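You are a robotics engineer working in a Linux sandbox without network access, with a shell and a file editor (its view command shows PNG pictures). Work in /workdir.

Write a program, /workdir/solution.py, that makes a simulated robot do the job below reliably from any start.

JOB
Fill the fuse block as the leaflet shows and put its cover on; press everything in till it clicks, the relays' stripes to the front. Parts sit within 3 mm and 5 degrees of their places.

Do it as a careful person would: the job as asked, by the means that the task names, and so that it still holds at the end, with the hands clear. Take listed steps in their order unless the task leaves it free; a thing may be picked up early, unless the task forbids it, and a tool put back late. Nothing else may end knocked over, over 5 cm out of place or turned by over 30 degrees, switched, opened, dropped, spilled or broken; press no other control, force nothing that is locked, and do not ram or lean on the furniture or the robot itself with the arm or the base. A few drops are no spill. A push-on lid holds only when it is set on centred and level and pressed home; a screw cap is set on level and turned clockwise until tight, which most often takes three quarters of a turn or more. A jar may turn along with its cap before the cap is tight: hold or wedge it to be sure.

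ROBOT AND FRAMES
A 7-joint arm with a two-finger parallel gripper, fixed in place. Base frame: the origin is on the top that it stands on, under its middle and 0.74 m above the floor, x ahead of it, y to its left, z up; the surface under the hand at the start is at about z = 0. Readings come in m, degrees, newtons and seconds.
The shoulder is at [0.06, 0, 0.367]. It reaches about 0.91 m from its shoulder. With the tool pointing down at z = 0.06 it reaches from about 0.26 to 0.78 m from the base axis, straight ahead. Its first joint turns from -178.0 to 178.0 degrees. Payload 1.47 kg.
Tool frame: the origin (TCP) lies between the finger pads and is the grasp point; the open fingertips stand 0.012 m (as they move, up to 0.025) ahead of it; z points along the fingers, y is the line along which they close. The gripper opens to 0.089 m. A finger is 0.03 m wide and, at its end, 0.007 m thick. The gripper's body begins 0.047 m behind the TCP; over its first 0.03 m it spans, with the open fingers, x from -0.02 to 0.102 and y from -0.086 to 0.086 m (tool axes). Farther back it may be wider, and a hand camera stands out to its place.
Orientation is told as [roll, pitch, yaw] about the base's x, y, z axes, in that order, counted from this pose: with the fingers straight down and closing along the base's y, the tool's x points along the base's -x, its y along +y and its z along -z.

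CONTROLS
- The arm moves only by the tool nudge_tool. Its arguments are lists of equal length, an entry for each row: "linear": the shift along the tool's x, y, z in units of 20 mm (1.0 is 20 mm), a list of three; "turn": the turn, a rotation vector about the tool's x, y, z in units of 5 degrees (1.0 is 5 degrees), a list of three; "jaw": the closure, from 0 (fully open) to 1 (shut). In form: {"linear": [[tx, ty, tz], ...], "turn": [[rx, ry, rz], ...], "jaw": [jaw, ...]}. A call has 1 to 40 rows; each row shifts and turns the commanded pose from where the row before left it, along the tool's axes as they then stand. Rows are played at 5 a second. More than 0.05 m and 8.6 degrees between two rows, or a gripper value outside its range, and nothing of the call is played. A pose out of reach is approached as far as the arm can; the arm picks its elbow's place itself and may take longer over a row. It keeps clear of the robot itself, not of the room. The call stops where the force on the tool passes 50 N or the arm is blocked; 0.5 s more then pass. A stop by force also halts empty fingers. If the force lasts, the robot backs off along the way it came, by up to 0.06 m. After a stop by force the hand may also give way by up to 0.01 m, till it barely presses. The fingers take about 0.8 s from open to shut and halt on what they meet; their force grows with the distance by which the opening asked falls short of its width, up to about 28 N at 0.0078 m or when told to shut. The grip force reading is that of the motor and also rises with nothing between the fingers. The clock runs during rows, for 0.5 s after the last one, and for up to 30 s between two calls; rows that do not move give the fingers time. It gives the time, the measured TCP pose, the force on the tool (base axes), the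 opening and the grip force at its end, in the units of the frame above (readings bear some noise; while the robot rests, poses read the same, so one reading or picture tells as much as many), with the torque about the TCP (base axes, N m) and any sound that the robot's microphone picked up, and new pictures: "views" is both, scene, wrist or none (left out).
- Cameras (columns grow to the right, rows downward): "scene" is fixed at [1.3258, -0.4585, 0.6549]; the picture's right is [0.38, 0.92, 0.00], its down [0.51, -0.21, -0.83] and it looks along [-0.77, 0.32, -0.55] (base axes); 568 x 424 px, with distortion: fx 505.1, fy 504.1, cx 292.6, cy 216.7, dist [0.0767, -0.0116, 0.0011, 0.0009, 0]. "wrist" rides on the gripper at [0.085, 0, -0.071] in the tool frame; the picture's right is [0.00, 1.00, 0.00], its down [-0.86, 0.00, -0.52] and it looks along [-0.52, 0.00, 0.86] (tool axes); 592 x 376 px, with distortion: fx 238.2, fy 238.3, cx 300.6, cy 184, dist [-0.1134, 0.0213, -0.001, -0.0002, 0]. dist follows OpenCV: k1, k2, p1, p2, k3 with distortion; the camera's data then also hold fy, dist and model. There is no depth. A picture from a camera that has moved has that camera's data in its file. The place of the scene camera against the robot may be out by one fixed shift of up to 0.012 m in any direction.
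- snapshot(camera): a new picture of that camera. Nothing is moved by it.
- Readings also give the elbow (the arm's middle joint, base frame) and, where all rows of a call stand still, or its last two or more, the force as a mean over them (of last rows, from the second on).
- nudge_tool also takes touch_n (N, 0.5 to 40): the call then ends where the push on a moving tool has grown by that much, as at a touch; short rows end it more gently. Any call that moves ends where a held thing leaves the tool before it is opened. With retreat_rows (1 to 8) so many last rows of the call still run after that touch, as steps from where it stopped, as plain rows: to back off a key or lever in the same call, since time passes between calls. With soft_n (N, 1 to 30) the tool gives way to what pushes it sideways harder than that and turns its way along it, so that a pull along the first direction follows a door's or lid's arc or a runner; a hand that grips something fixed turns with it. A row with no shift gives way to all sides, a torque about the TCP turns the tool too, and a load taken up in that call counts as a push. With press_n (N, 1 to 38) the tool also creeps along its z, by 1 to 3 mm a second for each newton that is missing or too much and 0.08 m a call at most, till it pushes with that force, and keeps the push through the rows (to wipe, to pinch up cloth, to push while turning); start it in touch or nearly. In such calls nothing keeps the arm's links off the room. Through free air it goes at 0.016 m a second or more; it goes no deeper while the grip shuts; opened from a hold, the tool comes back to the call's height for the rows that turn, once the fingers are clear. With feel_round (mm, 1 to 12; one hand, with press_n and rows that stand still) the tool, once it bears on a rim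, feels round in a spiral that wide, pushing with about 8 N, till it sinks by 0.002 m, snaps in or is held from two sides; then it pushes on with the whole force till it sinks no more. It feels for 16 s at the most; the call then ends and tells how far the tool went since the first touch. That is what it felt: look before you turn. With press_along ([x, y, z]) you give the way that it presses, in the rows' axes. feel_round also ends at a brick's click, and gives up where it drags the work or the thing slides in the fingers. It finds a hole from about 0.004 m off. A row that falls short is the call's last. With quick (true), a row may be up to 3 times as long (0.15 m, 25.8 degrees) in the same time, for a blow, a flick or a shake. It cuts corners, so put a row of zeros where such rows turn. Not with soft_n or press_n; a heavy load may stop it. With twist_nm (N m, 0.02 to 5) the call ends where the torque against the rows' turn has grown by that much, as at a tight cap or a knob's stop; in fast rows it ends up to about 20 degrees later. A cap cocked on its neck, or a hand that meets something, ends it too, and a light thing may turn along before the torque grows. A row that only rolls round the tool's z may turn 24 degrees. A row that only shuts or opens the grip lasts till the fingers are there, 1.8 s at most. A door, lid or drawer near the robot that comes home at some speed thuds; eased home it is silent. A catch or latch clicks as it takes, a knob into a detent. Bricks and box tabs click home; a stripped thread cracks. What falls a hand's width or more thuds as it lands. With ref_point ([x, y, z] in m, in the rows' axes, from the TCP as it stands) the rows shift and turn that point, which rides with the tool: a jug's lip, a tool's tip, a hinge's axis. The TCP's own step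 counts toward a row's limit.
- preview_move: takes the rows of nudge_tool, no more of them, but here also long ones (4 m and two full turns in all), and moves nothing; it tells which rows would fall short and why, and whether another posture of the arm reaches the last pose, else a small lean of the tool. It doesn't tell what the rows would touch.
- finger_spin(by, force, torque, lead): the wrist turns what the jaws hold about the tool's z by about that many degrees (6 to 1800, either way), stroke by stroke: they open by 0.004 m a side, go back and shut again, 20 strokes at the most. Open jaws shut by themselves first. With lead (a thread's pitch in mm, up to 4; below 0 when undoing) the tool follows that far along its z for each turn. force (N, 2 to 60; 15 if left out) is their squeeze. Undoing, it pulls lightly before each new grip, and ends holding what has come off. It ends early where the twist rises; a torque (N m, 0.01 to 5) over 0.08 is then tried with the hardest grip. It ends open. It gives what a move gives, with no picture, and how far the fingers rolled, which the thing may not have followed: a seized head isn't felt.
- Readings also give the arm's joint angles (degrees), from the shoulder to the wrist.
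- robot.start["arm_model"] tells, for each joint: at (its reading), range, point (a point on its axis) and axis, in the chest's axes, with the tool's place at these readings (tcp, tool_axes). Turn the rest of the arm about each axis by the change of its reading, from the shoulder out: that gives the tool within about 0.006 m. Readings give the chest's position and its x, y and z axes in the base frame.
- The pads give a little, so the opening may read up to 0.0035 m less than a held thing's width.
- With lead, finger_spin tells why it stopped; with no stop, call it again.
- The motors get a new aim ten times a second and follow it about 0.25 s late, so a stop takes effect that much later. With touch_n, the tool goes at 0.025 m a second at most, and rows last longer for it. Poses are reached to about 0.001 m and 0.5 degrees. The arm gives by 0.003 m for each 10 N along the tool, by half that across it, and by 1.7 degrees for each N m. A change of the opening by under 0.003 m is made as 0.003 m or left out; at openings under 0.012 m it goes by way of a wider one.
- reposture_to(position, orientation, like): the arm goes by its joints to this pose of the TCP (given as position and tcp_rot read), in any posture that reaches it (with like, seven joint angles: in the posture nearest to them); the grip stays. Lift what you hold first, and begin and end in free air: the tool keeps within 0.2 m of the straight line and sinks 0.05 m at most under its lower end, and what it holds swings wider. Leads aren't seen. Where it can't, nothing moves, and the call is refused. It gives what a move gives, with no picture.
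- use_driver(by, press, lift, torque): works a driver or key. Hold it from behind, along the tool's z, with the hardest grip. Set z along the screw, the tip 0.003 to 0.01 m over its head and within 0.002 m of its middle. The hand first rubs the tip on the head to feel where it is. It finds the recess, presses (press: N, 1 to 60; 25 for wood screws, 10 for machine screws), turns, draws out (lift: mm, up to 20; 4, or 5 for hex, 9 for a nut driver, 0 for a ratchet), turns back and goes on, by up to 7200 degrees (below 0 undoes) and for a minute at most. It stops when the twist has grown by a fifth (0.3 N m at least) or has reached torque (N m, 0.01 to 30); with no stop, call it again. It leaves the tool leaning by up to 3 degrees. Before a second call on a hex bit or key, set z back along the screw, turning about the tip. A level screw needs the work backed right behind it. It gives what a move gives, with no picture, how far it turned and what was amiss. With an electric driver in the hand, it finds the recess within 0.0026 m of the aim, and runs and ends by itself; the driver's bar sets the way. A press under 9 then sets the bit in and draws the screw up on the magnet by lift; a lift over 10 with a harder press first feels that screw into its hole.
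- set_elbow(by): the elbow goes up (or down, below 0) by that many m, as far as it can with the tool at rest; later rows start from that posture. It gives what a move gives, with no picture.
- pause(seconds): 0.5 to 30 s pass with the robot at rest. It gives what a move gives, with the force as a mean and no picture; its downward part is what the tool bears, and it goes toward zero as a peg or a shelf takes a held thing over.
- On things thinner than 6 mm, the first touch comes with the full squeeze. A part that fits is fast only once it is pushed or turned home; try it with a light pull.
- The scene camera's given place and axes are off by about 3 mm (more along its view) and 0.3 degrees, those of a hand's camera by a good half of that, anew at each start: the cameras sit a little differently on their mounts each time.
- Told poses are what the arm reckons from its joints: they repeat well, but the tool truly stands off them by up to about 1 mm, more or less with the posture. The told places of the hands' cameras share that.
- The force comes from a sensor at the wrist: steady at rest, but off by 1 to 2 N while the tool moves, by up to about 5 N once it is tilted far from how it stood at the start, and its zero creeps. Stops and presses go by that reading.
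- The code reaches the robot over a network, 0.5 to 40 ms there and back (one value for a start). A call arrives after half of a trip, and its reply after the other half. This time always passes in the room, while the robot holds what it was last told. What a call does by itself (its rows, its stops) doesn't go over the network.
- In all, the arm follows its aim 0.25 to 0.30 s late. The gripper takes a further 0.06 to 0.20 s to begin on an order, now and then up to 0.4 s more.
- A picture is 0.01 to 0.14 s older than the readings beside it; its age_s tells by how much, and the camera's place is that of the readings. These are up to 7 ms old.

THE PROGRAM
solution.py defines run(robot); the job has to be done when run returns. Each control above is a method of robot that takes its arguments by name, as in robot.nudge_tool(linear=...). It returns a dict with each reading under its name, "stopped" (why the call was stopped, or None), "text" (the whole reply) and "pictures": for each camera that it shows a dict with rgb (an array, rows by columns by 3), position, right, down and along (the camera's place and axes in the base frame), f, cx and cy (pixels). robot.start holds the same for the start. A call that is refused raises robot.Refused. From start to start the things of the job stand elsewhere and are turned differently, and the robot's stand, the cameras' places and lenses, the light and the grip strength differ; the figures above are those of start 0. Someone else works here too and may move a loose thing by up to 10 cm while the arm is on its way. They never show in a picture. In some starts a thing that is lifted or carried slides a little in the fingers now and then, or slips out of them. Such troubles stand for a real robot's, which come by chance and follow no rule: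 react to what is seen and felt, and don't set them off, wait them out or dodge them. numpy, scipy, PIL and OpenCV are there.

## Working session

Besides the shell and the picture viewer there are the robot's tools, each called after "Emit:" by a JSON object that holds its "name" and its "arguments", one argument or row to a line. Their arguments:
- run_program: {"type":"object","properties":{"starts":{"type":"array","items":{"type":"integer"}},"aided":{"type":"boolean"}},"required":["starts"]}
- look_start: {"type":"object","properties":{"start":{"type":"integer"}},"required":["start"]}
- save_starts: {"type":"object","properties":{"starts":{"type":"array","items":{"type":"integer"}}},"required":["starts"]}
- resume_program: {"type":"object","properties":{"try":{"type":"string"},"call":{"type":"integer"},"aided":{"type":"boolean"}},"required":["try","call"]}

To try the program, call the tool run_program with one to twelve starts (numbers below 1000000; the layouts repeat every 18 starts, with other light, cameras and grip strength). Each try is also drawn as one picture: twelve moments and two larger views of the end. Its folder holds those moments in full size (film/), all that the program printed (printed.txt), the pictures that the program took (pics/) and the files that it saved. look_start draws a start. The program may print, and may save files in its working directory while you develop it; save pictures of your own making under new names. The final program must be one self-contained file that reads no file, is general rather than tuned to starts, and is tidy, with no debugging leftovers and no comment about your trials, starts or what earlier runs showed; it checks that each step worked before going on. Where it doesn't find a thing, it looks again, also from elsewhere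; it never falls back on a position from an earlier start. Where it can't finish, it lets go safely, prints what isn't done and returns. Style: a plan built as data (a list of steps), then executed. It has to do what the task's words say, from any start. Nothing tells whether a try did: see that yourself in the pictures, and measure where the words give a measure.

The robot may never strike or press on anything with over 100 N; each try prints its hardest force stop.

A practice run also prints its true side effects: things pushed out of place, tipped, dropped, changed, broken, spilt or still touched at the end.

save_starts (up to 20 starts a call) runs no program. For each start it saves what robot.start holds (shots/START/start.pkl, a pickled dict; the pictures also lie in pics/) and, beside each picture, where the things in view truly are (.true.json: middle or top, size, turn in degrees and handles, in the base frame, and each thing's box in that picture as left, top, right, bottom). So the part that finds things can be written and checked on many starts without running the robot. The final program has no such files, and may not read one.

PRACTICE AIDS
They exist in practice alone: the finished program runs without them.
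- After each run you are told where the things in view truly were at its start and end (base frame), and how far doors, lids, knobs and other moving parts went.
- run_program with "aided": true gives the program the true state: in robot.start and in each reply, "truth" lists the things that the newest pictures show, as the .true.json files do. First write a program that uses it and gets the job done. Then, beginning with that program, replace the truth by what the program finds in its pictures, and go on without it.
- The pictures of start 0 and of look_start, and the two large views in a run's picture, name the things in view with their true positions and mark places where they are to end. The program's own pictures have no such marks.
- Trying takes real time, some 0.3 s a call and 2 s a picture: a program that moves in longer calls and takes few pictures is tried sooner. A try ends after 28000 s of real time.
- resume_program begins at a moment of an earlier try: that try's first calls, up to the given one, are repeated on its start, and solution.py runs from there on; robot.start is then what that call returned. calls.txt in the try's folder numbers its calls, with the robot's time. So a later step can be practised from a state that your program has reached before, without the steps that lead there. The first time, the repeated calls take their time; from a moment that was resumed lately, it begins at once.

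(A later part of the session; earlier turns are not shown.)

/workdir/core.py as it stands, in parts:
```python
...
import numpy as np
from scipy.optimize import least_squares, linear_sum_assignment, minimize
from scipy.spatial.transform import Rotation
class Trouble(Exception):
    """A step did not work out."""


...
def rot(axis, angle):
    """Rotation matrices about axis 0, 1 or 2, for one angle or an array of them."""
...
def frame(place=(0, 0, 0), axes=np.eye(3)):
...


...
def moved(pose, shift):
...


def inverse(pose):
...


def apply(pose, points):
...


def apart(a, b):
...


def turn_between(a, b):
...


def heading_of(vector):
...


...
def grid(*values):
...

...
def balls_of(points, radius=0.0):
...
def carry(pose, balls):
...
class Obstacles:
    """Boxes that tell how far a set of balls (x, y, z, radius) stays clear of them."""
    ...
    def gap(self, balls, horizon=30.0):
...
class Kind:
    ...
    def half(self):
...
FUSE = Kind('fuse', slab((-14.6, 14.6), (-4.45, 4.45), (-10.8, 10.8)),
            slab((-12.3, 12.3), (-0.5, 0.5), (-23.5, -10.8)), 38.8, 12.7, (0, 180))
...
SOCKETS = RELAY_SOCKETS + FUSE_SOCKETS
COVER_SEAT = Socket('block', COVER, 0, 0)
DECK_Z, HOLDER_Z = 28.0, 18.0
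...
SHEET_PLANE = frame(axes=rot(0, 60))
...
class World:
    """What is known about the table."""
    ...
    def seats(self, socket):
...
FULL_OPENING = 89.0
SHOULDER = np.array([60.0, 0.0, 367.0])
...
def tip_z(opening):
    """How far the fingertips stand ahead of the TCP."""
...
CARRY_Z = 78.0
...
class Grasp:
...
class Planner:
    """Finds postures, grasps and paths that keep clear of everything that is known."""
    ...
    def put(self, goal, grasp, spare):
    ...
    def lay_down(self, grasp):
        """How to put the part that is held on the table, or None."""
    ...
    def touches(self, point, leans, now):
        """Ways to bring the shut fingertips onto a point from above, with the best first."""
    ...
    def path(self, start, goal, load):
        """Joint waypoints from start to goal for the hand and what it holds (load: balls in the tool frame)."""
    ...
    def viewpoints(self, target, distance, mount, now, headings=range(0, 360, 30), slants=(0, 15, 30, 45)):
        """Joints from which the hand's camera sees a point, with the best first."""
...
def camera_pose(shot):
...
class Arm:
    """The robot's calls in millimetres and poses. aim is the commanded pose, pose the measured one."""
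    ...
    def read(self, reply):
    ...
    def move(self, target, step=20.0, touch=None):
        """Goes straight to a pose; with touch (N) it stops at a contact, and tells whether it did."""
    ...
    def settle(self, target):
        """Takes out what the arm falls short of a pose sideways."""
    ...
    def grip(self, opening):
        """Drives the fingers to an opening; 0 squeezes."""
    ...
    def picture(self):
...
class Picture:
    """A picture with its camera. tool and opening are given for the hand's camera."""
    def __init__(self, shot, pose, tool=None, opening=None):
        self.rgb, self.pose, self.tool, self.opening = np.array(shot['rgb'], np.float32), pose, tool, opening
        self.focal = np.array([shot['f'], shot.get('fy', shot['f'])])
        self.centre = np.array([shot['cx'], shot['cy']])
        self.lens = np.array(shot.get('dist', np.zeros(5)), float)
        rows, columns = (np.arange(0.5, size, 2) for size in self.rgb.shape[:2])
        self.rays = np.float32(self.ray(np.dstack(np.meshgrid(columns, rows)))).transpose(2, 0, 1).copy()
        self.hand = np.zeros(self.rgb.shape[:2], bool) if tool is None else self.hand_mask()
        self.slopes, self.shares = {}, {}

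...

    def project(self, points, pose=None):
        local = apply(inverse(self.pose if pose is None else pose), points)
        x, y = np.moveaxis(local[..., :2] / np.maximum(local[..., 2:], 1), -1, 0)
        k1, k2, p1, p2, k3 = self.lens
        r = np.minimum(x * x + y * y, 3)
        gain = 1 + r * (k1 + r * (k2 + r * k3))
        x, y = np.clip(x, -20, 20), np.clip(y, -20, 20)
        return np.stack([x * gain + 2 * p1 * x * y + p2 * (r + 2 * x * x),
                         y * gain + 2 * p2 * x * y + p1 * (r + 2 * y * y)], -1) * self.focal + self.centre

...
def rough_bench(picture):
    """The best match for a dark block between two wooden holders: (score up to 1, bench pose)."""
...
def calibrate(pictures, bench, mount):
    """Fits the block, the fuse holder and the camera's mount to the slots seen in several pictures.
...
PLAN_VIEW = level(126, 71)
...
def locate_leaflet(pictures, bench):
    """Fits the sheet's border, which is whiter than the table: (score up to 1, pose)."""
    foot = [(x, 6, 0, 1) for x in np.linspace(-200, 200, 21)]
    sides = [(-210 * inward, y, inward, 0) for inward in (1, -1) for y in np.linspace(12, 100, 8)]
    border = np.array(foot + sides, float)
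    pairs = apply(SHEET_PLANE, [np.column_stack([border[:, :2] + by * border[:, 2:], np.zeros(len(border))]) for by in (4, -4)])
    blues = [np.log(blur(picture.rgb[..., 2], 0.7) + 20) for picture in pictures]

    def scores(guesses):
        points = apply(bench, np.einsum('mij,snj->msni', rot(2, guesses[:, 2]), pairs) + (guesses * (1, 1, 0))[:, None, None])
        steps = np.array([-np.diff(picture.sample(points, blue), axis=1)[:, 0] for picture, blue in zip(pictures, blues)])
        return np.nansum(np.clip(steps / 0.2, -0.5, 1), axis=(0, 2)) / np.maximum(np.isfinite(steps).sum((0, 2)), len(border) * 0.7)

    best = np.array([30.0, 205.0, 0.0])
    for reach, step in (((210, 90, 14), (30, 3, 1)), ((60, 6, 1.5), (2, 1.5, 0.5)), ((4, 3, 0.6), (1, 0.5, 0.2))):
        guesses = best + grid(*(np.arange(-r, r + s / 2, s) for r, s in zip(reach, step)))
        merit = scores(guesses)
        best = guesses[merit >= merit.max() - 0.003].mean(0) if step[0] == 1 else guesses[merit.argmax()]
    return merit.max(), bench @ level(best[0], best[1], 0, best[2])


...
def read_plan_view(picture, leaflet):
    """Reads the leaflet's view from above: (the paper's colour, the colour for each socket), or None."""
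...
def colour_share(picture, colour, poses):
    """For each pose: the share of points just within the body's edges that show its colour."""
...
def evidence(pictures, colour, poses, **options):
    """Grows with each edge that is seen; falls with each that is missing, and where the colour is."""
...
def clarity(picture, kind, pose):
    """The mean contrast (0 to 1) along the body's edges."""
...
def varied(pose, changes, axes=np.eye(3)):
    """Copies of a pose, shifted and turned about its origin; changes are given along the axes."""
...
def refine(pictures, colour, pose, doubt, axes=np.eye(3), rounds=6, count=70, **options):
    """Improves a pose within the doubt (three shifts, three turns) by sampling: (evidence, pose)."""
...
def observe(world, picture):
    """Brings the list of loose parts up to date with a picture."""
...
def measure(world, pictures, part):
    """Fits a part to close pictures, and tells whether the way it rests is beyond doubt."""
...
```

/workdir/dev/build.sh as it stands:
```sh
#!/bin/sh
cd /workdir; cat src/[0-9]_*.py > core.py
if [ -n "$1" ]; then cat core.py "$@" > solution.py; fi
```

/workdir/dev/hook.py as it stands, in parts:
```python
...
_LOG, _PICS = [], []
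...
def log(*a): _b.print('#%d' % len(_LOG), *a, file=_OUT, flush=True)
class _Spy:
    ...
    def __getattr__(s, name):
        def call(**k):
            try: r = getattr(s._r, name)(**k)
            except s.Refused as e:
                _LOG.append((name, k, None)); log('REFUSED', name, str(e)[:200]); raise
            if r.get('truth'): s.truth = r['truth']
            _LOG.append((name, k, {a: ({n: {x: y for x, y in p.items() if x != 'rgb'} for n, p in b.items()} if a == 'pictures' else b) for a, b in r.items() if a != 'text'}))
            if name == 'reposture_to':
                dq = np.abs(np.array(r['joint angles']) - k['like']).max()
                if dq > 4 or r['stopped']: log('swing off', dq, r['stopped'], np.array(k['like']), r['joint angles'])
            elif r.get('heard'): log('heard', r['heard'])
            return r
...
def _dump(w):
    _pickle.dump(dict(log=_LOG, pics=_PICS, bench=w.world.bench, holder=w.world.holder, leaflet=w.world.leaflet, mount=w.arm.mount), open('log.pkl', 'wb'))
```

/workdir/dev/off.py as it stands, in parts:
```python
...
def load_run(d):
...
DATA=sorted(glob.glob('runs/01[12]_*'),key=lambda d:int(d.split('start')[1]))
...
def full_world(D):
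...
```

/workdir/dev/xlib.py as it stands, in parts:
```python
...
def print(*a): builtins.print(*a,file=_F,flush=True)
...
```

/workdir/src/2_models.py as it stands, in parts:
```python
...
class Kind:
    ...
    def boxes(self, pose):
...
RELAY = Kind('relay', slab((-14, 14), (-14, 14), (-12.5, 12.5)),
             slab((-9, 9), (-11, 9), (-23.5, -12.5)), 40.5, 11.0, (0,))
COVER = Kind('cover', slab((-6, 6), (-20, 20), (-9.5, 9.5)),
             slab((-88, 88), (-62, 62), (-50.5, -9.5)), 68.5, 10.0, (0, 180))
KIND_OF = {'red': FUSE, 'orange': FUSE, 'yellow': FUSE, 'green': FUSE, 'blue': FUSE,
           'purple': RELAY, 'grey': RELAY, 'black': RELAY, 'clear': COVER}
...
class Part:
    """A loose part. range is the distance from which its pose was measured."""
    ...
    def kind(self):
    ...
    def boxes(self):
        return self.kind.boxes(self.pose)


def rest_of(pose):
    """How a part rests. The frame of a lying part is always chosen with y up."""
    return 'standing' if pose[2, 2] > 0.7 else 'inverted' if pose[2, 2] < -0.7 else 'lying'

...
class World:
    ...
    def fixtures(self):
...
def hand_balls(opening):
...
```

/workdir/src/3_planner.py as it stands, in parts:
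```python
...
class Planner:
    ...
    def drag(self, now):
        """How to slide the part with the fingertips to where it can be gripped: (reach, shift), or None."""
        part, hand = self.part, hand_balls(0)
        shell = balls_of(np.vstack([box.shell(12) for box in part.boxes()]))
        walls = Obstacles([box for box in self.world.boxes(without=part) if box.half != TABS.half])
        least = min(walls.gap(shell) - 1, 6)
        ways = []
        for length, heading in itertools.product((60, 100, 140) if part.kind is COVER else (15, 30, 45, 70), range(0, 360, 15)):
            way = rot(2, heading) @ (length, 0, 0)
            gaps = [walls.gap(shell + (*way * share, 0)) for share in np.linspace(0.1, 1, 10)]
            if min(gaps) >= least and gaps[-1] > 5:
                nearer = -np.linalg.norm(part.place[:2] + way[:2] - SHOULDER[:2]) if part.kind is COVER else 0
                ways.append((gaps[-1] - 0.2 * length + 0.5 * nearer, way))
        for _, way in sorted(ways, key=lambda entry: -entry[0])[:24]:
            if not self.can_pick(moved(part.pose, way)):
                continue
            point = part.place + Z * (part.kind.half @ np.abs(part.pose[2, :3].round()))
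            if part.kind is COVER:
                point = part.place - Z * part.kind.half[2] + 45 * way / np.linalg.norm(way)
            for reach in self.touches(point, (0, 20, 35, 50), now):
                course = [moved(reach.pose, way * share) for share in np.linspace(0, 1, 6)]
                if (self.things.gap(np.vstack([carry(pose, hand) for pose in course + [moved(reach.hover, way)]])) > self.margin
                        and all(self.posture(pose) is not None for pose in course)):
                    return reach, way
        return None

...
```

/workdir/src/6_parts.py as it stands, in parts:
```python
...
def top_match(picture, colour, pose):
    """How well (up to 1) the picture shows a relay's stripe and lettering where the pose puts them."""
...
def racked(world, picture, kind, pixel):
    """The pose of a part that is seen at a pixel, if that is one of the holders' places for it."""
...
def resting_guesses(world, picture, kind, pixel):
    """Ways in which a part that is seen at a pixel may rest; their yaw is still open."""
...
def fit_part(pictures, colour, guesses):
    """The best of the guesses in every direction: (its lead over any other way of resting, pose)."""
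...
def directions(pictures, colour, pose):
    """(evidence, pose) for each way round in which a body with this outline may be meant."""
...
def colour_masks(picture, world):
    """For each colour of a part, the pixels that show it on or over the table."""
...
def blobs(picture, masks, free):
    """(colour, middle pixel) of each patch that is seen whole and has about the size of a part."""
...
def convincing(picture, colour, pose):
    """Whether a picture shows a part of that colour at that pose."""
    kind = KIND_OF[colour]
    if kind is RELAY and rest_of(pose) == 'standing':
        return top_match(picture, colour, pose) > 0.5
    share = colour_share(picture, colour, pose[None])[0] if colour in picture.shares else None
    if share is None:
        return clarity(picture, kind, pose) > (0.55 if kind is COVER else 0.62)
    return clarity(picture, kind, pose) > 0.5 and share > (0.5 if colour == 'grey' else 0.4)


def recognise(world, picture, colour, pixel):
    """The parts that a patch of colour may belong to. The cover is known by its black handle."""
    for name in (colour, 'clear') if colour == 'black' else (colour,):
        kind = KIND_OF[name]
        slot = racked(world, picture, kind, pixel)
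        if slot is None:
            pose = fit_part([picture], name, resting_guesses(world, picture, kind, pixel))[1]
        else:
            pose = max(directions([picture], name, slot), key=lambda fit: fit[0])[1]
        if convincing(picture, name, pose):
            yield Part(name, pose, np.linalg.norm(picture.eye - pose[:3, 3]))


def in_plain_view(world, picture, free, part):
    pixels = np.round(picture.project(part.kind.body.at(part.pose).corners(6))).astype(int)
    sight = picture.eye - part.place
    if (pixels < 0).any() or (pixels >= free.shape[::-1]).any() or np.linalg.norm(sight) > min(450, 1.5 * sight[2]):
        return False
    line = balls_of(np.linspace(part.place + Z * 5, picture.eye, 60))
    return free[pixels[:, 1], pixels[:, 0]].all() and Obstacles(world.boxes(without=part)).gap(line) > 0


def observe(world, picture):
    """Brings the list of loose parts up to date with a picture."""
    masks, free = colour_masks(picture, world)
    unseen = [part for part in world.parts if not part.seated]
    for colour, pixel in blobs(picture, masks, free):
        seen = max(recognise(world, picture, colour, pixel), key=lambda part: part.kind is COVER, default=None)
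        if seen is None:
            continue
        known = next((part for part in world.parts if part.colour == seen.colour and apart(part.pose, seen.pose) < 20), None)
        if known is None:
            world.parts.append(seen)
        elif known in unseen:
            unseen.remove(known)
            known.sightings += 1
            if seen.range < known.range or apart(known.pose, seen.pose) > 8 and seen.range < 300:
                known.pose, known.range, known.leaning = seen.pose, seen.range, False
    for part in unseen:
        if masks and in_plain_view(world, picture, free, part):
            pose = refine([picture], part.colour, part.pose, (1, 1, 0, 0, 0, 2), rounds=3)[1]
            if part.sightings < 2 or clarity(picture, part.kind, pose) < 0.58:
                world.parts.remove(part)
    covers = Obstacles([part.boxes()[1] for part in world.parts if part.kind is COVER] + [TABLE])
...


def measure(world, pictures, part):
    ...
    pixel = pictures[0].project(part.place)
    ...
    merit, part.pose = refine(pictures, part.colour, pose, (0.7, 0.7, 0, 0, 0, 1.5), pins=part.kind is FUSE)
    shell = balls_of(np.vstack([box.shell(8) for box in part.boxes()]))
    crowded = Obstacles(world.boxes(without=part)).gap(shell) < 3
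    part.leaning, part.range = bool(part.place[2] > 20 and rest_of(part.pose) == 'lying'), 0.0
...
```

```bash
cd /workdir && python3 - <<'E'
s=open('src/6_parts.py').read()
old=s[s.index("def recognise("):s.index("def in_plain_view")]
new='''def recognise(world, picture, colour, pixel):
    """The part that a patch of colour belongs to, or None. The cover is known by its black handle."""
    slot = racked(world, picture, KIND_OF[colour], pixel)
    for name in ('clear', colour) if colour == 'black' and slot is None else (colour,):
        if slot is None:
            pose = fit_part([picture], name, resting_guesses(world, picture, KIND_OF[name], pixel))[1]
        else:
            pose = max(directions([picture], name, slot), key=lambda fit: fit[0])[1]
        part = Part(name, pose, np.linalg.norm(picture.eye - pose[:3, 3]))
        if convincing(picture, name, pose) and Obstacles(world.fixtures()).gap(part.shell()) > (-13 if slot is not None else -7):
            return part
    return None


'''
s=s.replace(old,new)
s=s.replace("        seen = max(recognise(world, picture, colour, pixel), key=lambda part: part.kind is COVER, default=None)\n","        seen = recognise(world, picture, colour, pixel)\n")
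s=s.replace('''    shell = balls_of(np.vstack([box.shell(8) for box in part.boxes()]))
    crowded = Obstacles(world.boxes(without=part)).gap(shell) < 3''','''    crowded = Obstacles(world.boxes(without=part)).gap(part.shell()) < 3''')
s=s.replace('''    if kind is RELAY and rest_of(pose) == 'standing':
        return top_match(picture, colour, pose) > 0.5
''','''    if colour in ('grey', 'black') and rest_of(pose) == 'standing':
        return top_match(picture, colour, pose) > 0.5
''')
open('src/6_parts.py','w').write(s)
s=open('src/2_models.py').read()
s=s.replace('''        return self.kind.boxes(self.pose)

''','''        return self.kind.boxes(self.pose)

    def shell(self):
        return balls_of(np.vstack([box.shell(9) for box in self.boxes()]))

''',1)
open('src/2_models.py','w').write(s)
s=open('src/3_planner.py').read()
s=s.replace('''        part, hand = self.part, hand_balls(0)
        shell = balls_of(np.vstack([box.shell(12) for box in part.boxes()]))
''','''        part, shell, hand = self.part, self.part.shell(), hand_balls(0)
''')
open('src/3_planner.py','w').write(s)
E
dev/build.sh; export OMP_NUM_THREADS=1 OPENBLAS_NUM_THREADS=1; python3 dev/d7.py | grep -v "^  "; cat > dev/d8.py <<'E'
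from off import *
for st in (9,10,11,14,16,17):
  D=load_run([d for d in DATA if d.endswith('start%d'%st)][0]);w=full_world(D);o=[]
  for k,p in enumerate(D['pictures']):
    masks,free=colour_masks(p,w)
    for c,px in blobs(p,masks,free):
        if c in('grey','purple','black'):
            s=racked(w,p,RELAY,px)
            if s is not None: o.append('%d:%s@%d d%d %.2f'%(k,c[:3],(inverse(w.bench)@s)[1,3],np.linalg.norm(p.eye-s[:3,3]),top_match(p,c,s)))
  print(st,sorted(o,key=lambda t:t.split(':')[1]))
E
python3 dev/d8.py
```

```text
0 12 parts 5s clear n1 e0 st; 
1 13 parts 7s clear n1 e0 st; 
2 12 parts 9s 
4 12 parts 6s grey n3 e11 ly; 
5 12 parts 8s yellow n6 e4 ly; grey n3 e6 ly; 
6 12 parts 7s blue n1 e2 ly; 
9 12 parts 8s 
10 12 parts 4s blue n1 e1 ly; orange n1 e2 ly; 
11 12 parts 6s 
12 12 parts 6s green n1 e12 ly; clear n1 e1 st; 
13 12 parts 6s grey n4 e11 ly; 
14 12 parts 5s purple n8 e11 ly; green n6 e12 ly; clear n1 e0 st; 
15 12 parts 6s clear n1 e2 st; 
16 12 parts 6s 
17 12 parts 4s green n2 e4 ly; clear n1 e3 st; 
9 ['15:bla@29 d195 0.90', '3:bla@29 d227 0.87', '5:bla@29 d269 0.91', '4:bla@29 d305 0.92', '7:bla@29 d332 0.93', '6:bla@29 d347 0.00', '0:bla@29 d374 0.93', '9:bla@29 d466 0.91', '15:pur@92 d184 0.89', '3:pur@92 d254 0.90', '5:pur@92 d280 0.92', '4:pur@92 d315 0.93', '14:pur@92 d324 0.00', '6:pur@92 d358 0.00', '0:pur@92 d388 0.93']
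10 ['10:bla@29 d194 0.91', '3:bla@29 d229 0.90', '5:bla@29 d269 0.93', '4:bla@29 d305 0.94', '6:bla@29 d347 0.94', '10:gre@-32 d184 0.84', '7:gre@-32 d190 0.00', '8:gre@-32 d192 0.84', '3:gre@-32 d228 0.78', '6:gre@-32 d347 0.83', '0:gre@-32 d377 0.88', '8:gre@29 d231 0.23', '0:gre@29 d381 0.36']
11 ['10:bla@30 d193 0.87', '15:bla@30 d194 0.88', '2:bla@30 d245 0.87', '5:bla@30 d268 0.88', '4:bla@30 d303 0.91', '7:bla@30 d330 0.93', '6:bla@30 d346 0.92', '0:bla@30 d383 0.92', '15:gre@-32 d184 0.79', '11:gre@-32 d185 0.79', '10:gre@-32 d191 0.00', '3:gre@-32 d229 0.68', '2:gre@-32 d235 0.77', '7:gre@-32 d331 0.83', '6:gre@-32 d347 0.82', '0:gre@-32 d378 0.00']
14 ['12:bla@29 d194 0.90', '3:bla@29 d239 0.91', '5:bla@29 d268 0.91', '4:bla@29 d305 0.93', '11:bla@29 d313 0.00', '7:bla@29 d330 0.94', '6:bla@29 d347 0.94', '0:bla@29 d376 0.93', '12:gre@-32 d184 0.84', '3:gre@-32 d228 0.82', '7:gre@-32 d331 0.87', '6:gre@-32 d347 0.74', '0:gre@-32 d372 0.90', '7:gre@29 d330 0.26', '6:gre@29 d347 0.25']
16 ['15:bla@30 d194 0.92', '5:bla@30 d268 0.94', '4:bla@30 d303 0.94', '6:bla@30 d347 0.93', '0:bla@30 d374 0.92', '9:bla@30 d466 0.89', '15:gre@-32 d184 0.85', '14:gre@-32 d327 0.82', '7:gre@-32 d332 0.82', '6:gre@-32 d347 0.00', '0:gre@-32 d369 0.00', '9:gre@-32 d447 0.91', '5:gre@30 d268 0.29', '4:gre@30 d303 0.34', '14:gre@30 d312 0.18', '7:gre@30 d332 0.31', '6:gre@30 d347 0.33', '0:gre@30 d374 0.34', '9:gre@30 d466 0.27', '5:pur@92 d280 0.94', '4:pur@92 d314 0.95', '7:pur@92 d343 0.94', '6:pur@92 d358 0.94', '0:pur@92 d388 0.93']
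17 ['11:bla@30 d194 0.90', '5:bla@30 d331 0.94', '4:bla@30 d347 0.93', '11:gre@-31 d184 0.81', '5:gre@-31 d331 0.76', '4:gre@-31 d347 0.00', '10:gre@-31 d355 0.82', '0:gre@-31 d377 0.00', '7:gre@-31 d447 0.78', '5:gre@30 d331 0.32', '4:gre@30 d347 0.34', '7:gre@30 d466 0.47', '5:pur@92 d342 0.94', '4:pur@92 d358 0.94']
```

```bash
cd /workdir && cat > src/7_worker.py <<'E'
# ---------------------------------------------------------------- looking

SURVEY = [(330, 0), (60, 0), (-230, 40), (-130, -140)]
WIDER_SURVEY = [(150, -200), (-330, -120), (-280, 190), (0, 140), (250, 180), (420, -150), (-100, -280), (480, 80)]


class Looker:
    """Moves the hand through free air and finds out where things are."""

    def __init__(self, robot):
        self.robot, self.arm, self.world = robot, Arm(robot), World()
        self.held, self.grasp = None, None
        self.pictures, self.layout = [], {}

    def swing(self, joints):
        """Goes to a posture, in smaller pieces where the robot refuses. A posture that it keeps refusing is barred."""
        if self.arm.swing(joints):
            return True
        if self.arm.stopped:
            raise Trouble(f'the arm was stopped: {self.arm.stopped}')
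        if np.abs(joints - self.arm.joints).max() < 15:
            self.world.barred.append(joints)
            return False
        return self.swing((self.arm.joints + joints) / 2) and self.swing(joints)

    def travel(self, joints):
        for _ in range(4):
            planner = Planner(self.world, self.held)
            load = hand_balls(max(self.arm.opening, self.arm.width))
            if self.held:
                load = np.vstack([load, planner.load(self.grasp)])
            route = planner.path(self.arm.joints, joints, load)
            if route is None:
                break
            if all(self.swing(waypoint) for waypoint in route):
                return
        raise Trouble('the arm found no way')

    def view(self, target, distance, **options):
        """A picture of a point from about that distance, or None where there is no such view."""
        views = Planner(self.world).viewpoints(target, distance, self.arm.mount, self.arm.joints, **options)
        for joints in itertools.islice(views, 4):
            try:
                self.travel(joints)
            except Trouble:
                continue
            self.arm.grip(FULL_OPENING)
            return self.arm.picture()
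        return None

    def look_at(self, target, distance, **options):
        picture = self.view(target, distance, **options)
        if picture:
            observe(self.world, picture)
        return picture

    def on_bench(self, x, y, z=0.0):
        return apply(self.world.bench, (x, y, z))

    def overviews(self):
        """Pictures that may show the block: those at hand first, then some from high places round the robot."""
        scene = self.robot.start['pictures']['scene']
        yield Picture(scene, camera_pose(scene))
        yield self.arm.picture()
        for bearing in (0, 50, -50, 100, -100):
            self.world.bench = None
            yield self.view(rot(2, bearing) @ (450, 0, 330), 200)

    def find_block(self):
        self.arm.shift(Z * max(0.0, 370 - self.arm.pose[2, 3]), step=30)
        for overview in filter(None, self.overviews()):
            score, self.world.bench = rough_bench(overview)
            if score > 0.35 and self.measure_block():
                return
        raise Trouble('the block was not found')

    def measure_block(self):
        """Fits the block and the camera's mount to close pictures taken from different sides."""
        picture = self.view(self.on_bench(-40, -20), 340)
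        score, bench = rough_bench(picture) if picture else (0, None)
        if score < 0.35:
            return False
        self.world.bench, self.pictures = bench, [picture]
        first = heading_of(-picture.tool[:3, 0])
        for x, y, turn in ((-110, 10, 0), (0, 0, 90), (20, 0, 180), (-60, 0, 270), (0, 0, 45), (0, 0, 225)):
            picture = self.view(self.on_bench(x, y, DECK_Z), 170, headings=first + turn + np.array([0, 25, -25]), slants=(0, 15))
            self.pictures += [picture] if picture else []
            if len(self.pictures) >= 4:
                bench, holder, mount, agreeing = calibrate(self.pictures, bench, self.arm.told_mount)
                if agreeing >= 40:
                    self.world.bench, self.world.holder, self.arm.mount = bench, holder, mount
                    self.pictures = [picture.remounted(mount) for picture in self.pictures]
                    return True
        return False

    def read_leaflet(self):
        fan = heading_of(self.world.bench[:, 1]) + np.array([0, 30, -30, 60, -60])
        for x in (30, -140, 200, -50, 110):
            picture = self.view(self.on_bench(x, 130, 90), 260, headings=fan, slants=(30, 45, 15))
            self.pictures += [picture] if picture else []
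            score, leaflet = locate_leaflet(self.pictures, self.world.bench)
            if score < 0.9:
                continue
            self.world.leaflet = leaflet
            panel = leaflet @ SHEET_PLANE @ PLAN_VIEW
            for slants in ((45, 30), (30, 15)):
                picture = self.view(panel[:3, 3] + panel[:3, 2] * 20, 190, headings=fan, slants=slants)
                reading = picture and read_plan_view(picture, leaflet)
                if reading:
                    self.world.white, self.layout = reading
                    return
            self.world.leaflet = None
        raise Trouble('the leaflet could not be read')

    def survey(self):
        for picture in self.pictures:
            observe(self.world, picture)
        for x, y in SURVEY:
            self.look_at(self.on_bench(x, y), 340)

    def inspect(self, part):
        """Measures a part from close by, and tells whether it is there."""
        pictures, options = [], {}
        for _ in range(3):
            picture = self.look_at(part.place, 260 if part.kind is COVER else 190, **options)
            if part not in self.world.parts:
                return False
            if picture:
                pictures.append(picture)
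                if measure(self.world, pictures, part) and convincing(picture, part.colour, part.pose):
                    return True
                options = {'headings': heading_of(-picture.tool[:3, 0]) + np.array([90, -90, 60, -60, 120, -120, 180]),
                           'slants': (25, 15, 35)}
                if len(pictures) > 1 and sum(convincing(seen, part.colour, part.pose) for seen in pictures) > 1:
                    return True
        if any(convincing(seen, part.colour, part.pose) for seen in pictures):
            return True
        self.world.parts.remove(part)
        return False

    def find(self, colour, near):
        """A loose part of a colour, freshly measured. It is looked for round a place first, then everywhere."""
        for target in [None, near] + [self.on_bench(x, y) for x, y in SURVEY + WIDER_SURVEY + SURVEY[::-1]]:
            if target is not None:
                self.look_at(target * (1, 1, 0), 300)
            for _ in range(4):
                loose = [part for part in self.world.parts if part.colour == colour and not part.seated]
                part = min(loose, key=lambda part: np.linalg.norm(part.place - near) + 300 / part.sightings ** 2, default=None)
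                if part is None:
                    break
                near = part.place
                if self.inspect(part):
                    return part
        raise Lost(f'no loose {colour} {KIND_OF[colour].name} was found')


E
cat > src/8_handling.py <<'E'
# ---------------------------------------------------------------- handling

def search_pattern(kind):
    """Where to try for the slots: shifts in the part's frame, with the likeliest first."""
    pitch, doubt = {FUSE: ((2.0, 1.3), (1.3, 2.0)), RELAY: ((1.4, 1.4), (1, 1)), COVER: ((2.0, 2.0), (1, 1))}[kind]
    shifts = grid(range(-3, 4), range(-3, 4), (0,)) * (*pitch, 0)
    return shifts[np.argsort(np.linalg.norm(shifts[:, :2] / doubt, axis=1), kind='stable')[:17]]


class Worker(Looker):
    def approach(self, reach, short):
        """Goes to a reach's pose, but for the last few millimetres."""
        self.travel(reach.joints)
        self.arm.move(reach.hover) if apart(self.arm.aim, reach.hover) > 3 else None
        way = reach.hover[:3, 3] - reach.pose[:3, 3]
        if self.arm.move(moved(reach.pose, way / np.linalg.norm(way) * short), step=5, touch=6):
            self.arm.move(reach.hover)
            raise Trouble('the hand met something on its way down')

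    def held_pose(self):
        return self.arm.pose @ inverse(self.grasp.tool)

    def pick(self, part, transfer):
        reach, grasp = transfer.pick, transfer.grasp
        self.arm.grip(reach.opening)
        self.approach(reach, 0)
        picture = self.arm.picture()
        colour_masks(picture, self.world)
        pose = part.pose
        if part.kind is not COVER and not part.leaning and rest_of(pose) == 'lying':
            pose = refine([picture], part.colour, pose, (0.8, 0.8, 0, 0, 0, 1.5), pins=part.kind is FUSE)[1]
        if apart(pose, part.pose) > 3 or not still_there(picture, part.colour, pose):
            self.arm.move(reach.hover)
            raise Trouble(f'the {part.colour} {part.kind.name} is no longer where it was')
        self.arm.grip(0)
        if abs(self.arm.width - grasp.width) > 3.5:
            self.arm.grip(reach.opening)
            self.arm.move(reach.hover)
            raise Trouble(f'the {part.colour} {part.kind.name} was not gripped')
        tool = squeezed(inverse(pose) @ self.arm.pose, grasp.tool)
        self.held, self.grasp = part, Grasp(tool, grasp.width, grasp.cost)
        self.arm.move(reach.hover, step=12)
        self.check_grip()

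    def check_grip(self):
        """Makes sure that the part is still held, and follows it where it has slid in the fingers."""
        part = self.held
        if self.arm.width < self.grasp.width - 4:
            raise Trouble(f'the {part.colour} {part.kind.name} slipped out of the fingers')
        picture = self.arm.picture()
        colour_masks(picture, self.world)
        pose = pose_in_hand(picture, part.colour, picture.tool @ inverse(self.grasp.tool))
        self.grasp.tool = inverse(pose) @ picture.tool

    def bring_over(self, transfer):
        """Carries the part to its goal and lowers it till it is just clear of whatever lies there."""
        self.travel(transfer.put.joints)
        self.check_grip()
        tool = transfer.goal @ self.grasp.tool
        if apart(tool, transfer.put.pose) > 9 or np.linalg.norm(turn_between(tool, transfer.put.pose)) > 14:
            raise Trouble('the part has slid too far in the fingers')
        self.arm.move(moved(tool, transfer.put.hover[:3, 3] - transfer.put.pose[:3, 3]))

    def lower(self, goal, height):
        if self.arm.move(moved(goal, Z * height) @ self.grasp.tool, step=5, touch=6):
            raise Trouble('the part met something on its way down')

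    def let_go(self, hover, spare):
        part = self.held
        part.pose, part.range, part.sightings, part.leaning = self.held_pose(), np.inf, 2, False
        self.arm.grip(self.grasp.width + spare)
        self.held = None
        self.arm.shift(Z * (hover[2, 3] - self.arm.aim[2, 3]), step=12)

    def set_down(self, transfer):
        self.bring_over(transfer)
        self.lower(transfer.goal, 5)
        self.arm.shift(-Z * 9, step=1.5, touch=2.5)
        part = self.held
        self.let_go(transfer.put.hover, 10)
        part.pose = transfer.goal

    def plug_in(self, transfer, seat):
        """Feels for the slots round the seat, pushes the part in as far as it goes lightly, and lets go."""
        part = self.held
        self.bring_over(transfer)
        above = part.kind.entry + 3
        self.lower(seat, above + 2)
        for shift in search_pattern(part.kind):
            start = moved(seat @ frame(shift), Z * above) @ self.grasp.tool
            self.arm.move(start)
            self.arm.settle(start)
            self.arm.shift(-Z * (above + 1), step=1.5, touch=5 if part.kind is COVER else 9)
            if self.arm.width < self.grasp.width - 4:
                break
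            if self.held_pose()[2, 3] - seat[2, 3] < part.kind.entry - 3:
                self.let_go(transfer.put.hover, 5)
                return
            self.arm.shift(Z * (start[2, 3] - self.arm.aim[2, 3]))
        raise Trouble(f'the {part.colour} {part.kind.name} did not find its slots')

    def drag(self, part, margin):
        plan = Planner(self.world, part, margin).drag(self.arm.joints)
        if plan is None:
            raise Trouble(f'the {part.colour} {part.kind.name} cannot be got at')
        reach, way = plan
        self.arm.grip(0)
        self.approach(reach, 9)
        if self.arm.shift(-Z * 14, step=1.5, touch=3):
            self.arm.shift(-Z * 0.7)
            self.arm.shift(way, step=5, touch=14)
            part.pose, part.range = moved(part.pose, (self.arm.pose[:3, 3] - reach.pose[:3, 3]) * (1, 1, 0)), np.inf
        self.arm.shift(reach.hover[:3, 3] - reach.pose[:3, 3], step=12)

    def press_home(self, part, seat):
        """Presses on the part's top with the shut fingertips till it clicks."""
        top = apply(seat, Z * part.kind.half[2])
        reach = next(Planner(self.world, part).touches(top, (0, 15, 30), self.arm.joints), None)
        if reach is None:
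            raise Trouble(f'the {part.colour} {part.kind.name} cannot be pressed')
        self.arm.grip(0)
        self.approach(reach, 15)
        rest, outward = self.arm.force, rot(2, heading_of(top - SHOULDER)) @ X
        pressed = self.arm.shift(-Z * 18, step=2, touch=3)
        for _ in range(40):
            load, height = self.arm.force - rest, self.arm.pose[2, 3] - reach.pose[2, 3]
            if not pressed or load[2] > 46.5 or height < -2 or self.arm.clicks > self.clicks and height < 1.2:
                break
            step = 2.0 if load[2] < 33 else 0.7
            self.arm.shift(-Z * step - outward * step / 3 + load * (1, 1, 0) / 6)
        clicked = self.arm.clicks > self.clicks
        self.arm.move(moved(reach.pose, Z * 4))
        touched = self.arm.shift(-Z * 7, step=1, touch=2.5)
        height = self.arm.pose[2, 3] - reach.pose[2, 3]
        self.arm.move(reach.hover, step=12)
        if not (touched and abs(height) < 1.5 and (clicked or load[2] > 40)):
            raise Trouble(f'the {part.colour} {part.kind.name} did not click home')

    def stands_in(self, part, seat):
        """Whether the part is seen standing in its socket."""
        picture = self.arm.picture()
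        for options in ({'slants': (15, 30, 0)}, {'slants': (35, 45)}, None):
            if picture:
                colour_masks(picture, self.world)
                poses = varied(seat, grid((0,), (0,), np.arange(0, 10, 0.5), (0,), (0,), (0,)))
                pose = poses[evidence([picture], part.colour, poses, pins=False).argmax()]
                if convincing(picture, part.colour, pose):
                    part.pose = pose
                    return True
            picture = options and self.view(seat[:3, 3], 260 if part.kind is COVER else 170, **options)
        return False

    def recover(self):
        """Gets the hand empty and into free air."""
        part = self.held
        low = carry(self.arm.pose, hand_balls(self.arm.width))[:, 2].min()
        self.arm.shift(Z * max(0.0, CARRY_Z + (40 if part else 0) - low), step=12)
        if part and self.arm.width > self.grasp.width - 4:
            transfer = Planner(self.world, part).lay_down(self.grasp)
            if transfer:
                self.set_down(transfer)
        elif part:
            self.world.parts.remove(part)
            self.held = None

    def fit(self, socket):
        """Finds the part for a socket, turns it as needed, plugs it in and presses it home."""
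        colour = self.layout.get(socket, 'clear')
        near, troubles = self.world.seats(socket)[0][:3, 3], []
        for _ in range(16):
            try:
                if self.held:
                    self.recover()
                part = self.find(colour, near)
                near, margin = part.place, 2.0 + len(troubles) % 3
                transfer = Planner(self.world, part, margin).route(socket)
                if transfer is None:
                    self.drag(part, margin)
                    continue
                self.clicks = self.arm.clicks
                self.pick(part, transfer)
                near = transfer.goal[:3, 3]
                if transfer.final:
                    seat = moved(transfer.goal, -Z * 5)
                    self.plug_in(transfer, seat)
                    if not self.stands_in(part, seat):
                        raise Trouble(f'the {colour} {part.kind.name} does not stand in its socket')
                    self.press_home(part, seat)
                    part.pose, part.seated = seat, True
                    return
                if part.kind is FUSE and rest_of(transfer.goal) == 'standing':
                    self.plug_in(transfer, transfer.goal)
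                else:
                    self.set_down(transfer)
            except Trouble as trouble:
                troubles.append(trouble)
                self.note(trouble)
                if self.held:
                    near = self.arm.pose[:3, 3]
                else:
                    self.recover()
        raise Lost(f'{troubles[-1] if troubles else "it took too many moves"}')

    def note(self, trouble):
        print(f'Trying again: {trouble}.')

    def withdraw(self):
        if self.held:
            self.recover()
        self.view(self.on_bench(0, -120), 380)


def run(robot):
    worker = Worker(robot)
    plan = [('find the block', worker.find_block, ()),
            ('read the leaflet', worker.read_leaflet, ()),
            ('look over the parts', worker.survey, ()),
            *((f'fit the {socket.kind.name} in {socket.name}', worker.fit, (socket,)) for socket in SOCKETS),
            ('put the cover on', worker.fit, (COVER_SEAT,))]
    for done, (_, step, arguments) in enumerate(plan):
        try:
            step(*arguments)
        except (Trouble, Lost) as trouble:
            print(f'Stopped: {trouble}. Not done: {", ".join(name for name, _, _ in plan[done:])}.')
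            break
    worker.withdraw()
E
python3 - <<'E'
s=open('src/1_geometry.py').read()
s=s.replace('''    """A step did not work out."""
''','''    """A step did not work out, and may be tried again."""


class Lost(Exception):
    """A step cannot be done."""
''').replace(", linear_sum_assignment, minimize","")
open('src/1_geometry.py','w').write(s)
s=open('src/5_picture.py').read()
s=s.replace("        self.rgb, self.pose, self.tool, self.opening = np.array(shot['rgb'], np.float32), pose, tool, opening\n","        self.shot, self.pose, self.tool, self.opening = shot, pose, tool, opening\n        self.rgb = np.array(shot['rgb'], np.float32)\n")
s=s.replace('''    def project(self, points, pose=None):''','''    def remounted(self, mount):
        return Picture(self.shot, self.tool @ mount, self.tool, self.opening)

    def project(self, points, pose=None):''')
s=s.replace("((60, 6, 1.5), (2, 1.5, 0.5))","((150, 9, 1.5), (3, 1.5, 0.5))")
open('src/5_picture.py','w').write(s)
s=open('src/6_parts.py').read()
s+='''def still_there(picture, colour, pose):
    """A lenient check for a part that stands between the fingers and is partly hidden by them."""
    if colour in picture.shares and colour != 'grey':
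        return colour_share(picture, colour, pose[None])[0] > 0.35
    return clarity(picture, KIND_OF[colour], pose) > 0.4


def squeezed(tool, planned):
    """The tool's pose in the part's frame once the fingers have centred the part and laid it along their pads."""
    across = planned[:3, 1]
    axes = Rotation.align_vectors([across], [tool[:3, 1]])[0].as_matrix() @ tool[:3, :3]
    return frame(tool[:3, 3] + across * (across @ (planned[:3, 3] - tool[:3, 3])), axes)


def pose_in_hand(picture, colour, expected):
    """Where a held part is: as expected, unless the picture plainly shows that it has slid along the pads."""
    axes, pins = picture.tool[:3, :3], KIND_OF[colour] is FUSE
    held, _ = refine([picture], colour, expected, (0.4, 0.2, 0.4, 0, 0.8, 0), axes, rounds=3, pins=pins)
    shifts = np.arange(-9, 10, 1.5)
    poses = varied(expected, grid(shifts, (0,), shifts, (0,), range(-20, 21, 5), (0,)), axes)
    rough = poses[np.argsort(-evidence([picture], colour, poses, pins=pins, sigma=1.6))[:3]]
    slid, pose = max((refine([picture], colour, start, (1, 0.2, 1, 0, 3, 0), axes, pins=pins) for start in rough), key=lambda fit: fit[0])
    return pose if slid > held + 6 else expected


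'''
open('src/6_parts.py','w').write(s)
E
cat > dev/t2.py <<'E'

def _wrap(cls, name, fmt=None):
    f = getattr(cls, name)
    def g(s, *a, **k):
        old = getattr(s.arm, 'tag', ''); s.arm.tag = name
        try: r = f(s, *a, **k)
        finally: s.arm.tag = old
        if fmt: log(name, fmt(s, r, *a))
        return r
    setattr(cls, name, g)
def _b3(s, pose): return apply(inverse(s.world.bench), pose[:3, 3])
def _terr(s, part):
    mid = apply(part.pose, (0, 0, {FUSE: -6.35, RELAY: -5.5, COVER: -20.5}[part.kind]))
    T = [np.array(t['centre']) * 1e3 for t in s.robot.truth or [] if part.kind.name in t['name']]
    return min((mid - c for c in T), key=np.linalg.norm) if T else ''
def _now(): return next(e[2]['t'] for e in _LOG[::-1] if e[2] and 't' in e[2])
_wrap(Looker, 'read_leaflet', lambda s, r: (_b3(s, s.world.leaflet), ''.join(c[:2] for c in s.layout.values()), _now()))
_wrap(Looker, 'survey', lambda s, r: ' '.join('%s%d' % (p.colour, p.sightings) for p in s.world.parts))
_wrap(Looker, 'inspect', lambda s, r, p: '%s %s %s %s%s err %s' % (r, p.colour, rest_of(p.pose), _b3(s, p.pose), ' LEAN' * p.leaning, _terr(s, p)))
_wrap(Worker, 'pick', lambda s, r, p, t: 'w%.0f/%.1f lean %.0f final %s goal %s d %s' % (t.grasp.width, s.arm.width, np.degrees(np.arcsin(-t.pick.pose[2, 0])), t.final, rest_of(t.goal), s.grasp.tool[:3, 3] - t.grasp.tool[:3, 3]))
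for _n in ('check_grip', 'stands_in', 'set_down', 'press_home', 'plug_in', 'recover'): _wrap(Worker, _n, (lambda s, r, *a: r) if _n in ('stands_in', 'recover') else None)
_wrap(Worker, 'drag', lambda s, r, p, m: _b3(s, p.pose))
_wrap(Worker, 'fit', lambda s, r, k: '%s DONE t=%.0f' % (k.name, _now()))
Worker.note = lambda s, t: log('TROUBLE', t)
_pih = pose_in_hand
def pose_in_hand(picture, colour, expected):
    r = _pih(picture, colour, expected); _PICS[-1].update(expected=expected, colour=colour)
    m, p = refine([picture], colour, expected, (1, 0.2, 1, 0, 3, 0), picture.tool[:3, :3], pins=KIND_OF[colour] is FUSE)
    e = inverse(expected) @ p; e2 = inverse(expected) @ r
    log('  inhand', e[:3, 3], turn_between(expected, p), 'clar %.2f' % clarity(picture, KIND_OF[colour], p), *(('SLID', e2[:3, 3], turn_between(expected, r)) if r is not expected else ()))
    return r
_st = still_there
def still_there(picture, colour, pose):
    r = _st(picture, colour, pose); _PICS[-1].update(expected=pose, colour=colour)
    log('  there', r, 'clar %.2f' % clarity(picture, KIND_OF[colour], pose), 'share %.2f' % (colour_share(picture, colour, pose[None])[0] if colour in picture.shares else -1))
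    return r
_shift = Arm.shift
def _sh(s, by, **k):
    f0 = s.force; r = _shift(s, by, **k); tag = getattr(s, 'tag', '')
    if tag == 'plug_in' and k.get('touch'): log('  peck', r, 'z %.1f' % (_W[0].held_pose()[2, 3] - _W[0].held.kind.seat_z), 'F', s.force - f0)
    if tag == 'set_down' and k.get('touch'): log('  down', r, 'z %.1f' % _W[0].held_pose()[2, 3], 'F', s.force - f0)
    if tag == 'press_home': _PR.append('%.1f/%.0f%s' % (s.pose[2, 3] - tip_z(0), s.force[2], '*' * bool(_LOG[-1][2].get('heard'))))
    if tag == 'press_home' and k.get('touch') == 2.5: log('  press', ' '.join(_PR)); _PR.clear()
    return r
Arm.shift = _sh; _PR = []; _W = []
_init = Looker.__init__
def _i(s, robot): _init(s, robot); _W.append(s)
Looker.__init__ = _i
_run = run
def run(robot):
    try: _run(_Spy(robot))
    except Exception: log(_tb.format_exc())
    _pickle.dump([(p.colour, p.pose, p.seated) for p in _W[0].world.parts], open('parts.pkl', 'wb'))
    _dump(_W[0]); log('END', _now())
print = lambda *a: log('PRINT', *a)
E
sed -i "s/elif r.get('heard'): log('heard', r\['heard'\])/elif r.get('heard') and 'snap' not in str(r['heard']): log('heard', r['heard'])/; s/leaflet=w.world.leaflet,/leaflet=w.world.leaflet, white=w.world.white,/" dev/hook.py
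dev/build.sh dev/hook.py dev/t2.py && python3 -c "import ast;ast.parse(open('solution.py').read())" && python3 -m pyflakes core.py
```

```text
python3.13: No module named pyflakes
```

Emit:
{"name": "run_program", "arguments": {
  "starts": [7,12],
  "aided": true
}}

```text
start 7: the program ran to its end; ended at 606 s after 392 calls; force stops 0; side effects: none; picture: runs/013_start7/film.png
truly, at the start (base frame, m): blade fuse middle [0.499, 0.017, 0.004], turned -114.0 degrees; blade fuse middle [0.325, -0.127, 0.004], turned 89.0 degrees; blade fuse middle [0.336, -0.34, 0.004], turned 71.0 degrees; blade fuse middle [0.461, -0.221, 0.004], turned -179.0 degrees; blade fuse middle [0.239, -0.296, 0.004], turned -27.0 degrees; blade fuse middle [0.536, -0.243, 0.004], turned -77.0 degrees; blade fuse middle [0.36, -0.244, 0.004], turned 85.0 degrees; blade fuse middle [0.155, -0.141, 0.004], turned -16.0 degrees; plug-in relay middle [0.625, -0.132, 0.025], turned 0.0 degrees; plug-in relay middle [0.625, -0.008, 0.025], turned 0.0 degrees; plug-in relay middle [0.625, -0.07, 0.025], turned 0.0 degrees; fuse cover middle [0.788, -0.232, 0.03], turned 103.0 degrees
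truly, at the end (base frame, m): blade fuse middle [0.499, 0.017, 0.004], turned -114.0 degrees; blade fuse middle [0.325, -0.127, 0.004], turned 89.0 degrees; blade fuse middle [0.336, -0.34, 0.004], turned 71.0 degrees; blade fuse middle [0.461, -0.221, 0.004], turned -179.0 degrees; blade fuse middle [0.239, -0.296, 0.004], turned -27.0 degrees; blade fuse middle [0.536, -0.243, 0.004], turned -77.0 degrees; blade fuse middle [0.36, -0.244, 0.004], turned 85.0 degrees; blade fuse middle [0.155, -0.141, 0.004], turned -16.0 degrees; plug-in relay middle [0.396, -0.064, 0.035], turned 0.0 degrees; plug-in relay middle [0.174, -0.406, 0.018], turned -150.0 degrees; plug-in relay middle [0.625, -0.07, 0.025], turned 0.0 degrees; fuse cover middle [0.788, -0.232, 0.03], turned 103.0 degrees; leaflet middle [0.412, 0.186, 0.133], turned 4.0 degrees

start 12: the program ran to its end; ended at 618 s after 422 calls; force stops 0; side effects: none; picture: runs/013_start12/film.png
truly, at the start (base frame, m): blade fuse middle [0.412, -0.101, 0.004], turned -14.0 degrees; blade fuse middle [0.385, -0.479, 0.004], turned -6.0 degrees; blade fuse middle [0.107, -0.383, 0.004], turned -149.0 degrees; blade fuse middle [0.364, -0.414, 0.004], turned -138.0 degrees; blade fuse middle [0.228, -0.326, 0.007], turned -1.0 degrees; blade fuse middle [0.356, -0.541, 0.004], turned -169.0 degrees; blade fuse middle [0.405, -0.341, 0.004], turned 62.0 degrees; blade fuse middle [0.037, -0.255, 0.004], turned -27.0 degrees; plug-in relay middle [0.094, -0.574, 0.014], turned -57.0 degrees; plug-in relay middle [0.342, -0.625, 0.025], turned -90.0 degrees; plug-in relay middle [0.28, -0.625, 0.025], turned -90.0 degrees; fuse cover middle [0.149, -0.776, 0.03], turned -175.0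 degrees
truly, at the end (base frame, m): blade fuse middle [0.412, -0.101, 0.004], turned -14.0 degrees; blade fuse middle [0.385, -0.479, 0.004], turned -6.0 degrees; blade fuse middle [0.107, -0.383, 0.004], turned -149.0 degrees; blade fuse middle [0.364, -0.414, 0.004], turned -138.0 degrees; blade fuse middle [0.228, -0.326, 0.007], turned -1.0 degrees; blade fuse middle [0.356, -0.541, 0.004], turned -169.0 degrees; blade fuse middle [0.405, -0.341, 0.004], turned 62.0 degrees; blade fuse middle [0.037, -0.255, 0.004], turned -27.0 degrees; plug-in relay middle [0.286, -0.396, 0.035], turned -90.0 degrees; plug-in relay middle [0.01, -0.477, 0.018], turned -180.0 degrees; plug-in relay middle [0.28, -0.625, 0.025], turned -90.0 degrees; fuse cover middle [0.149, -0.776, 0.03], turned -175.0 degrees
```

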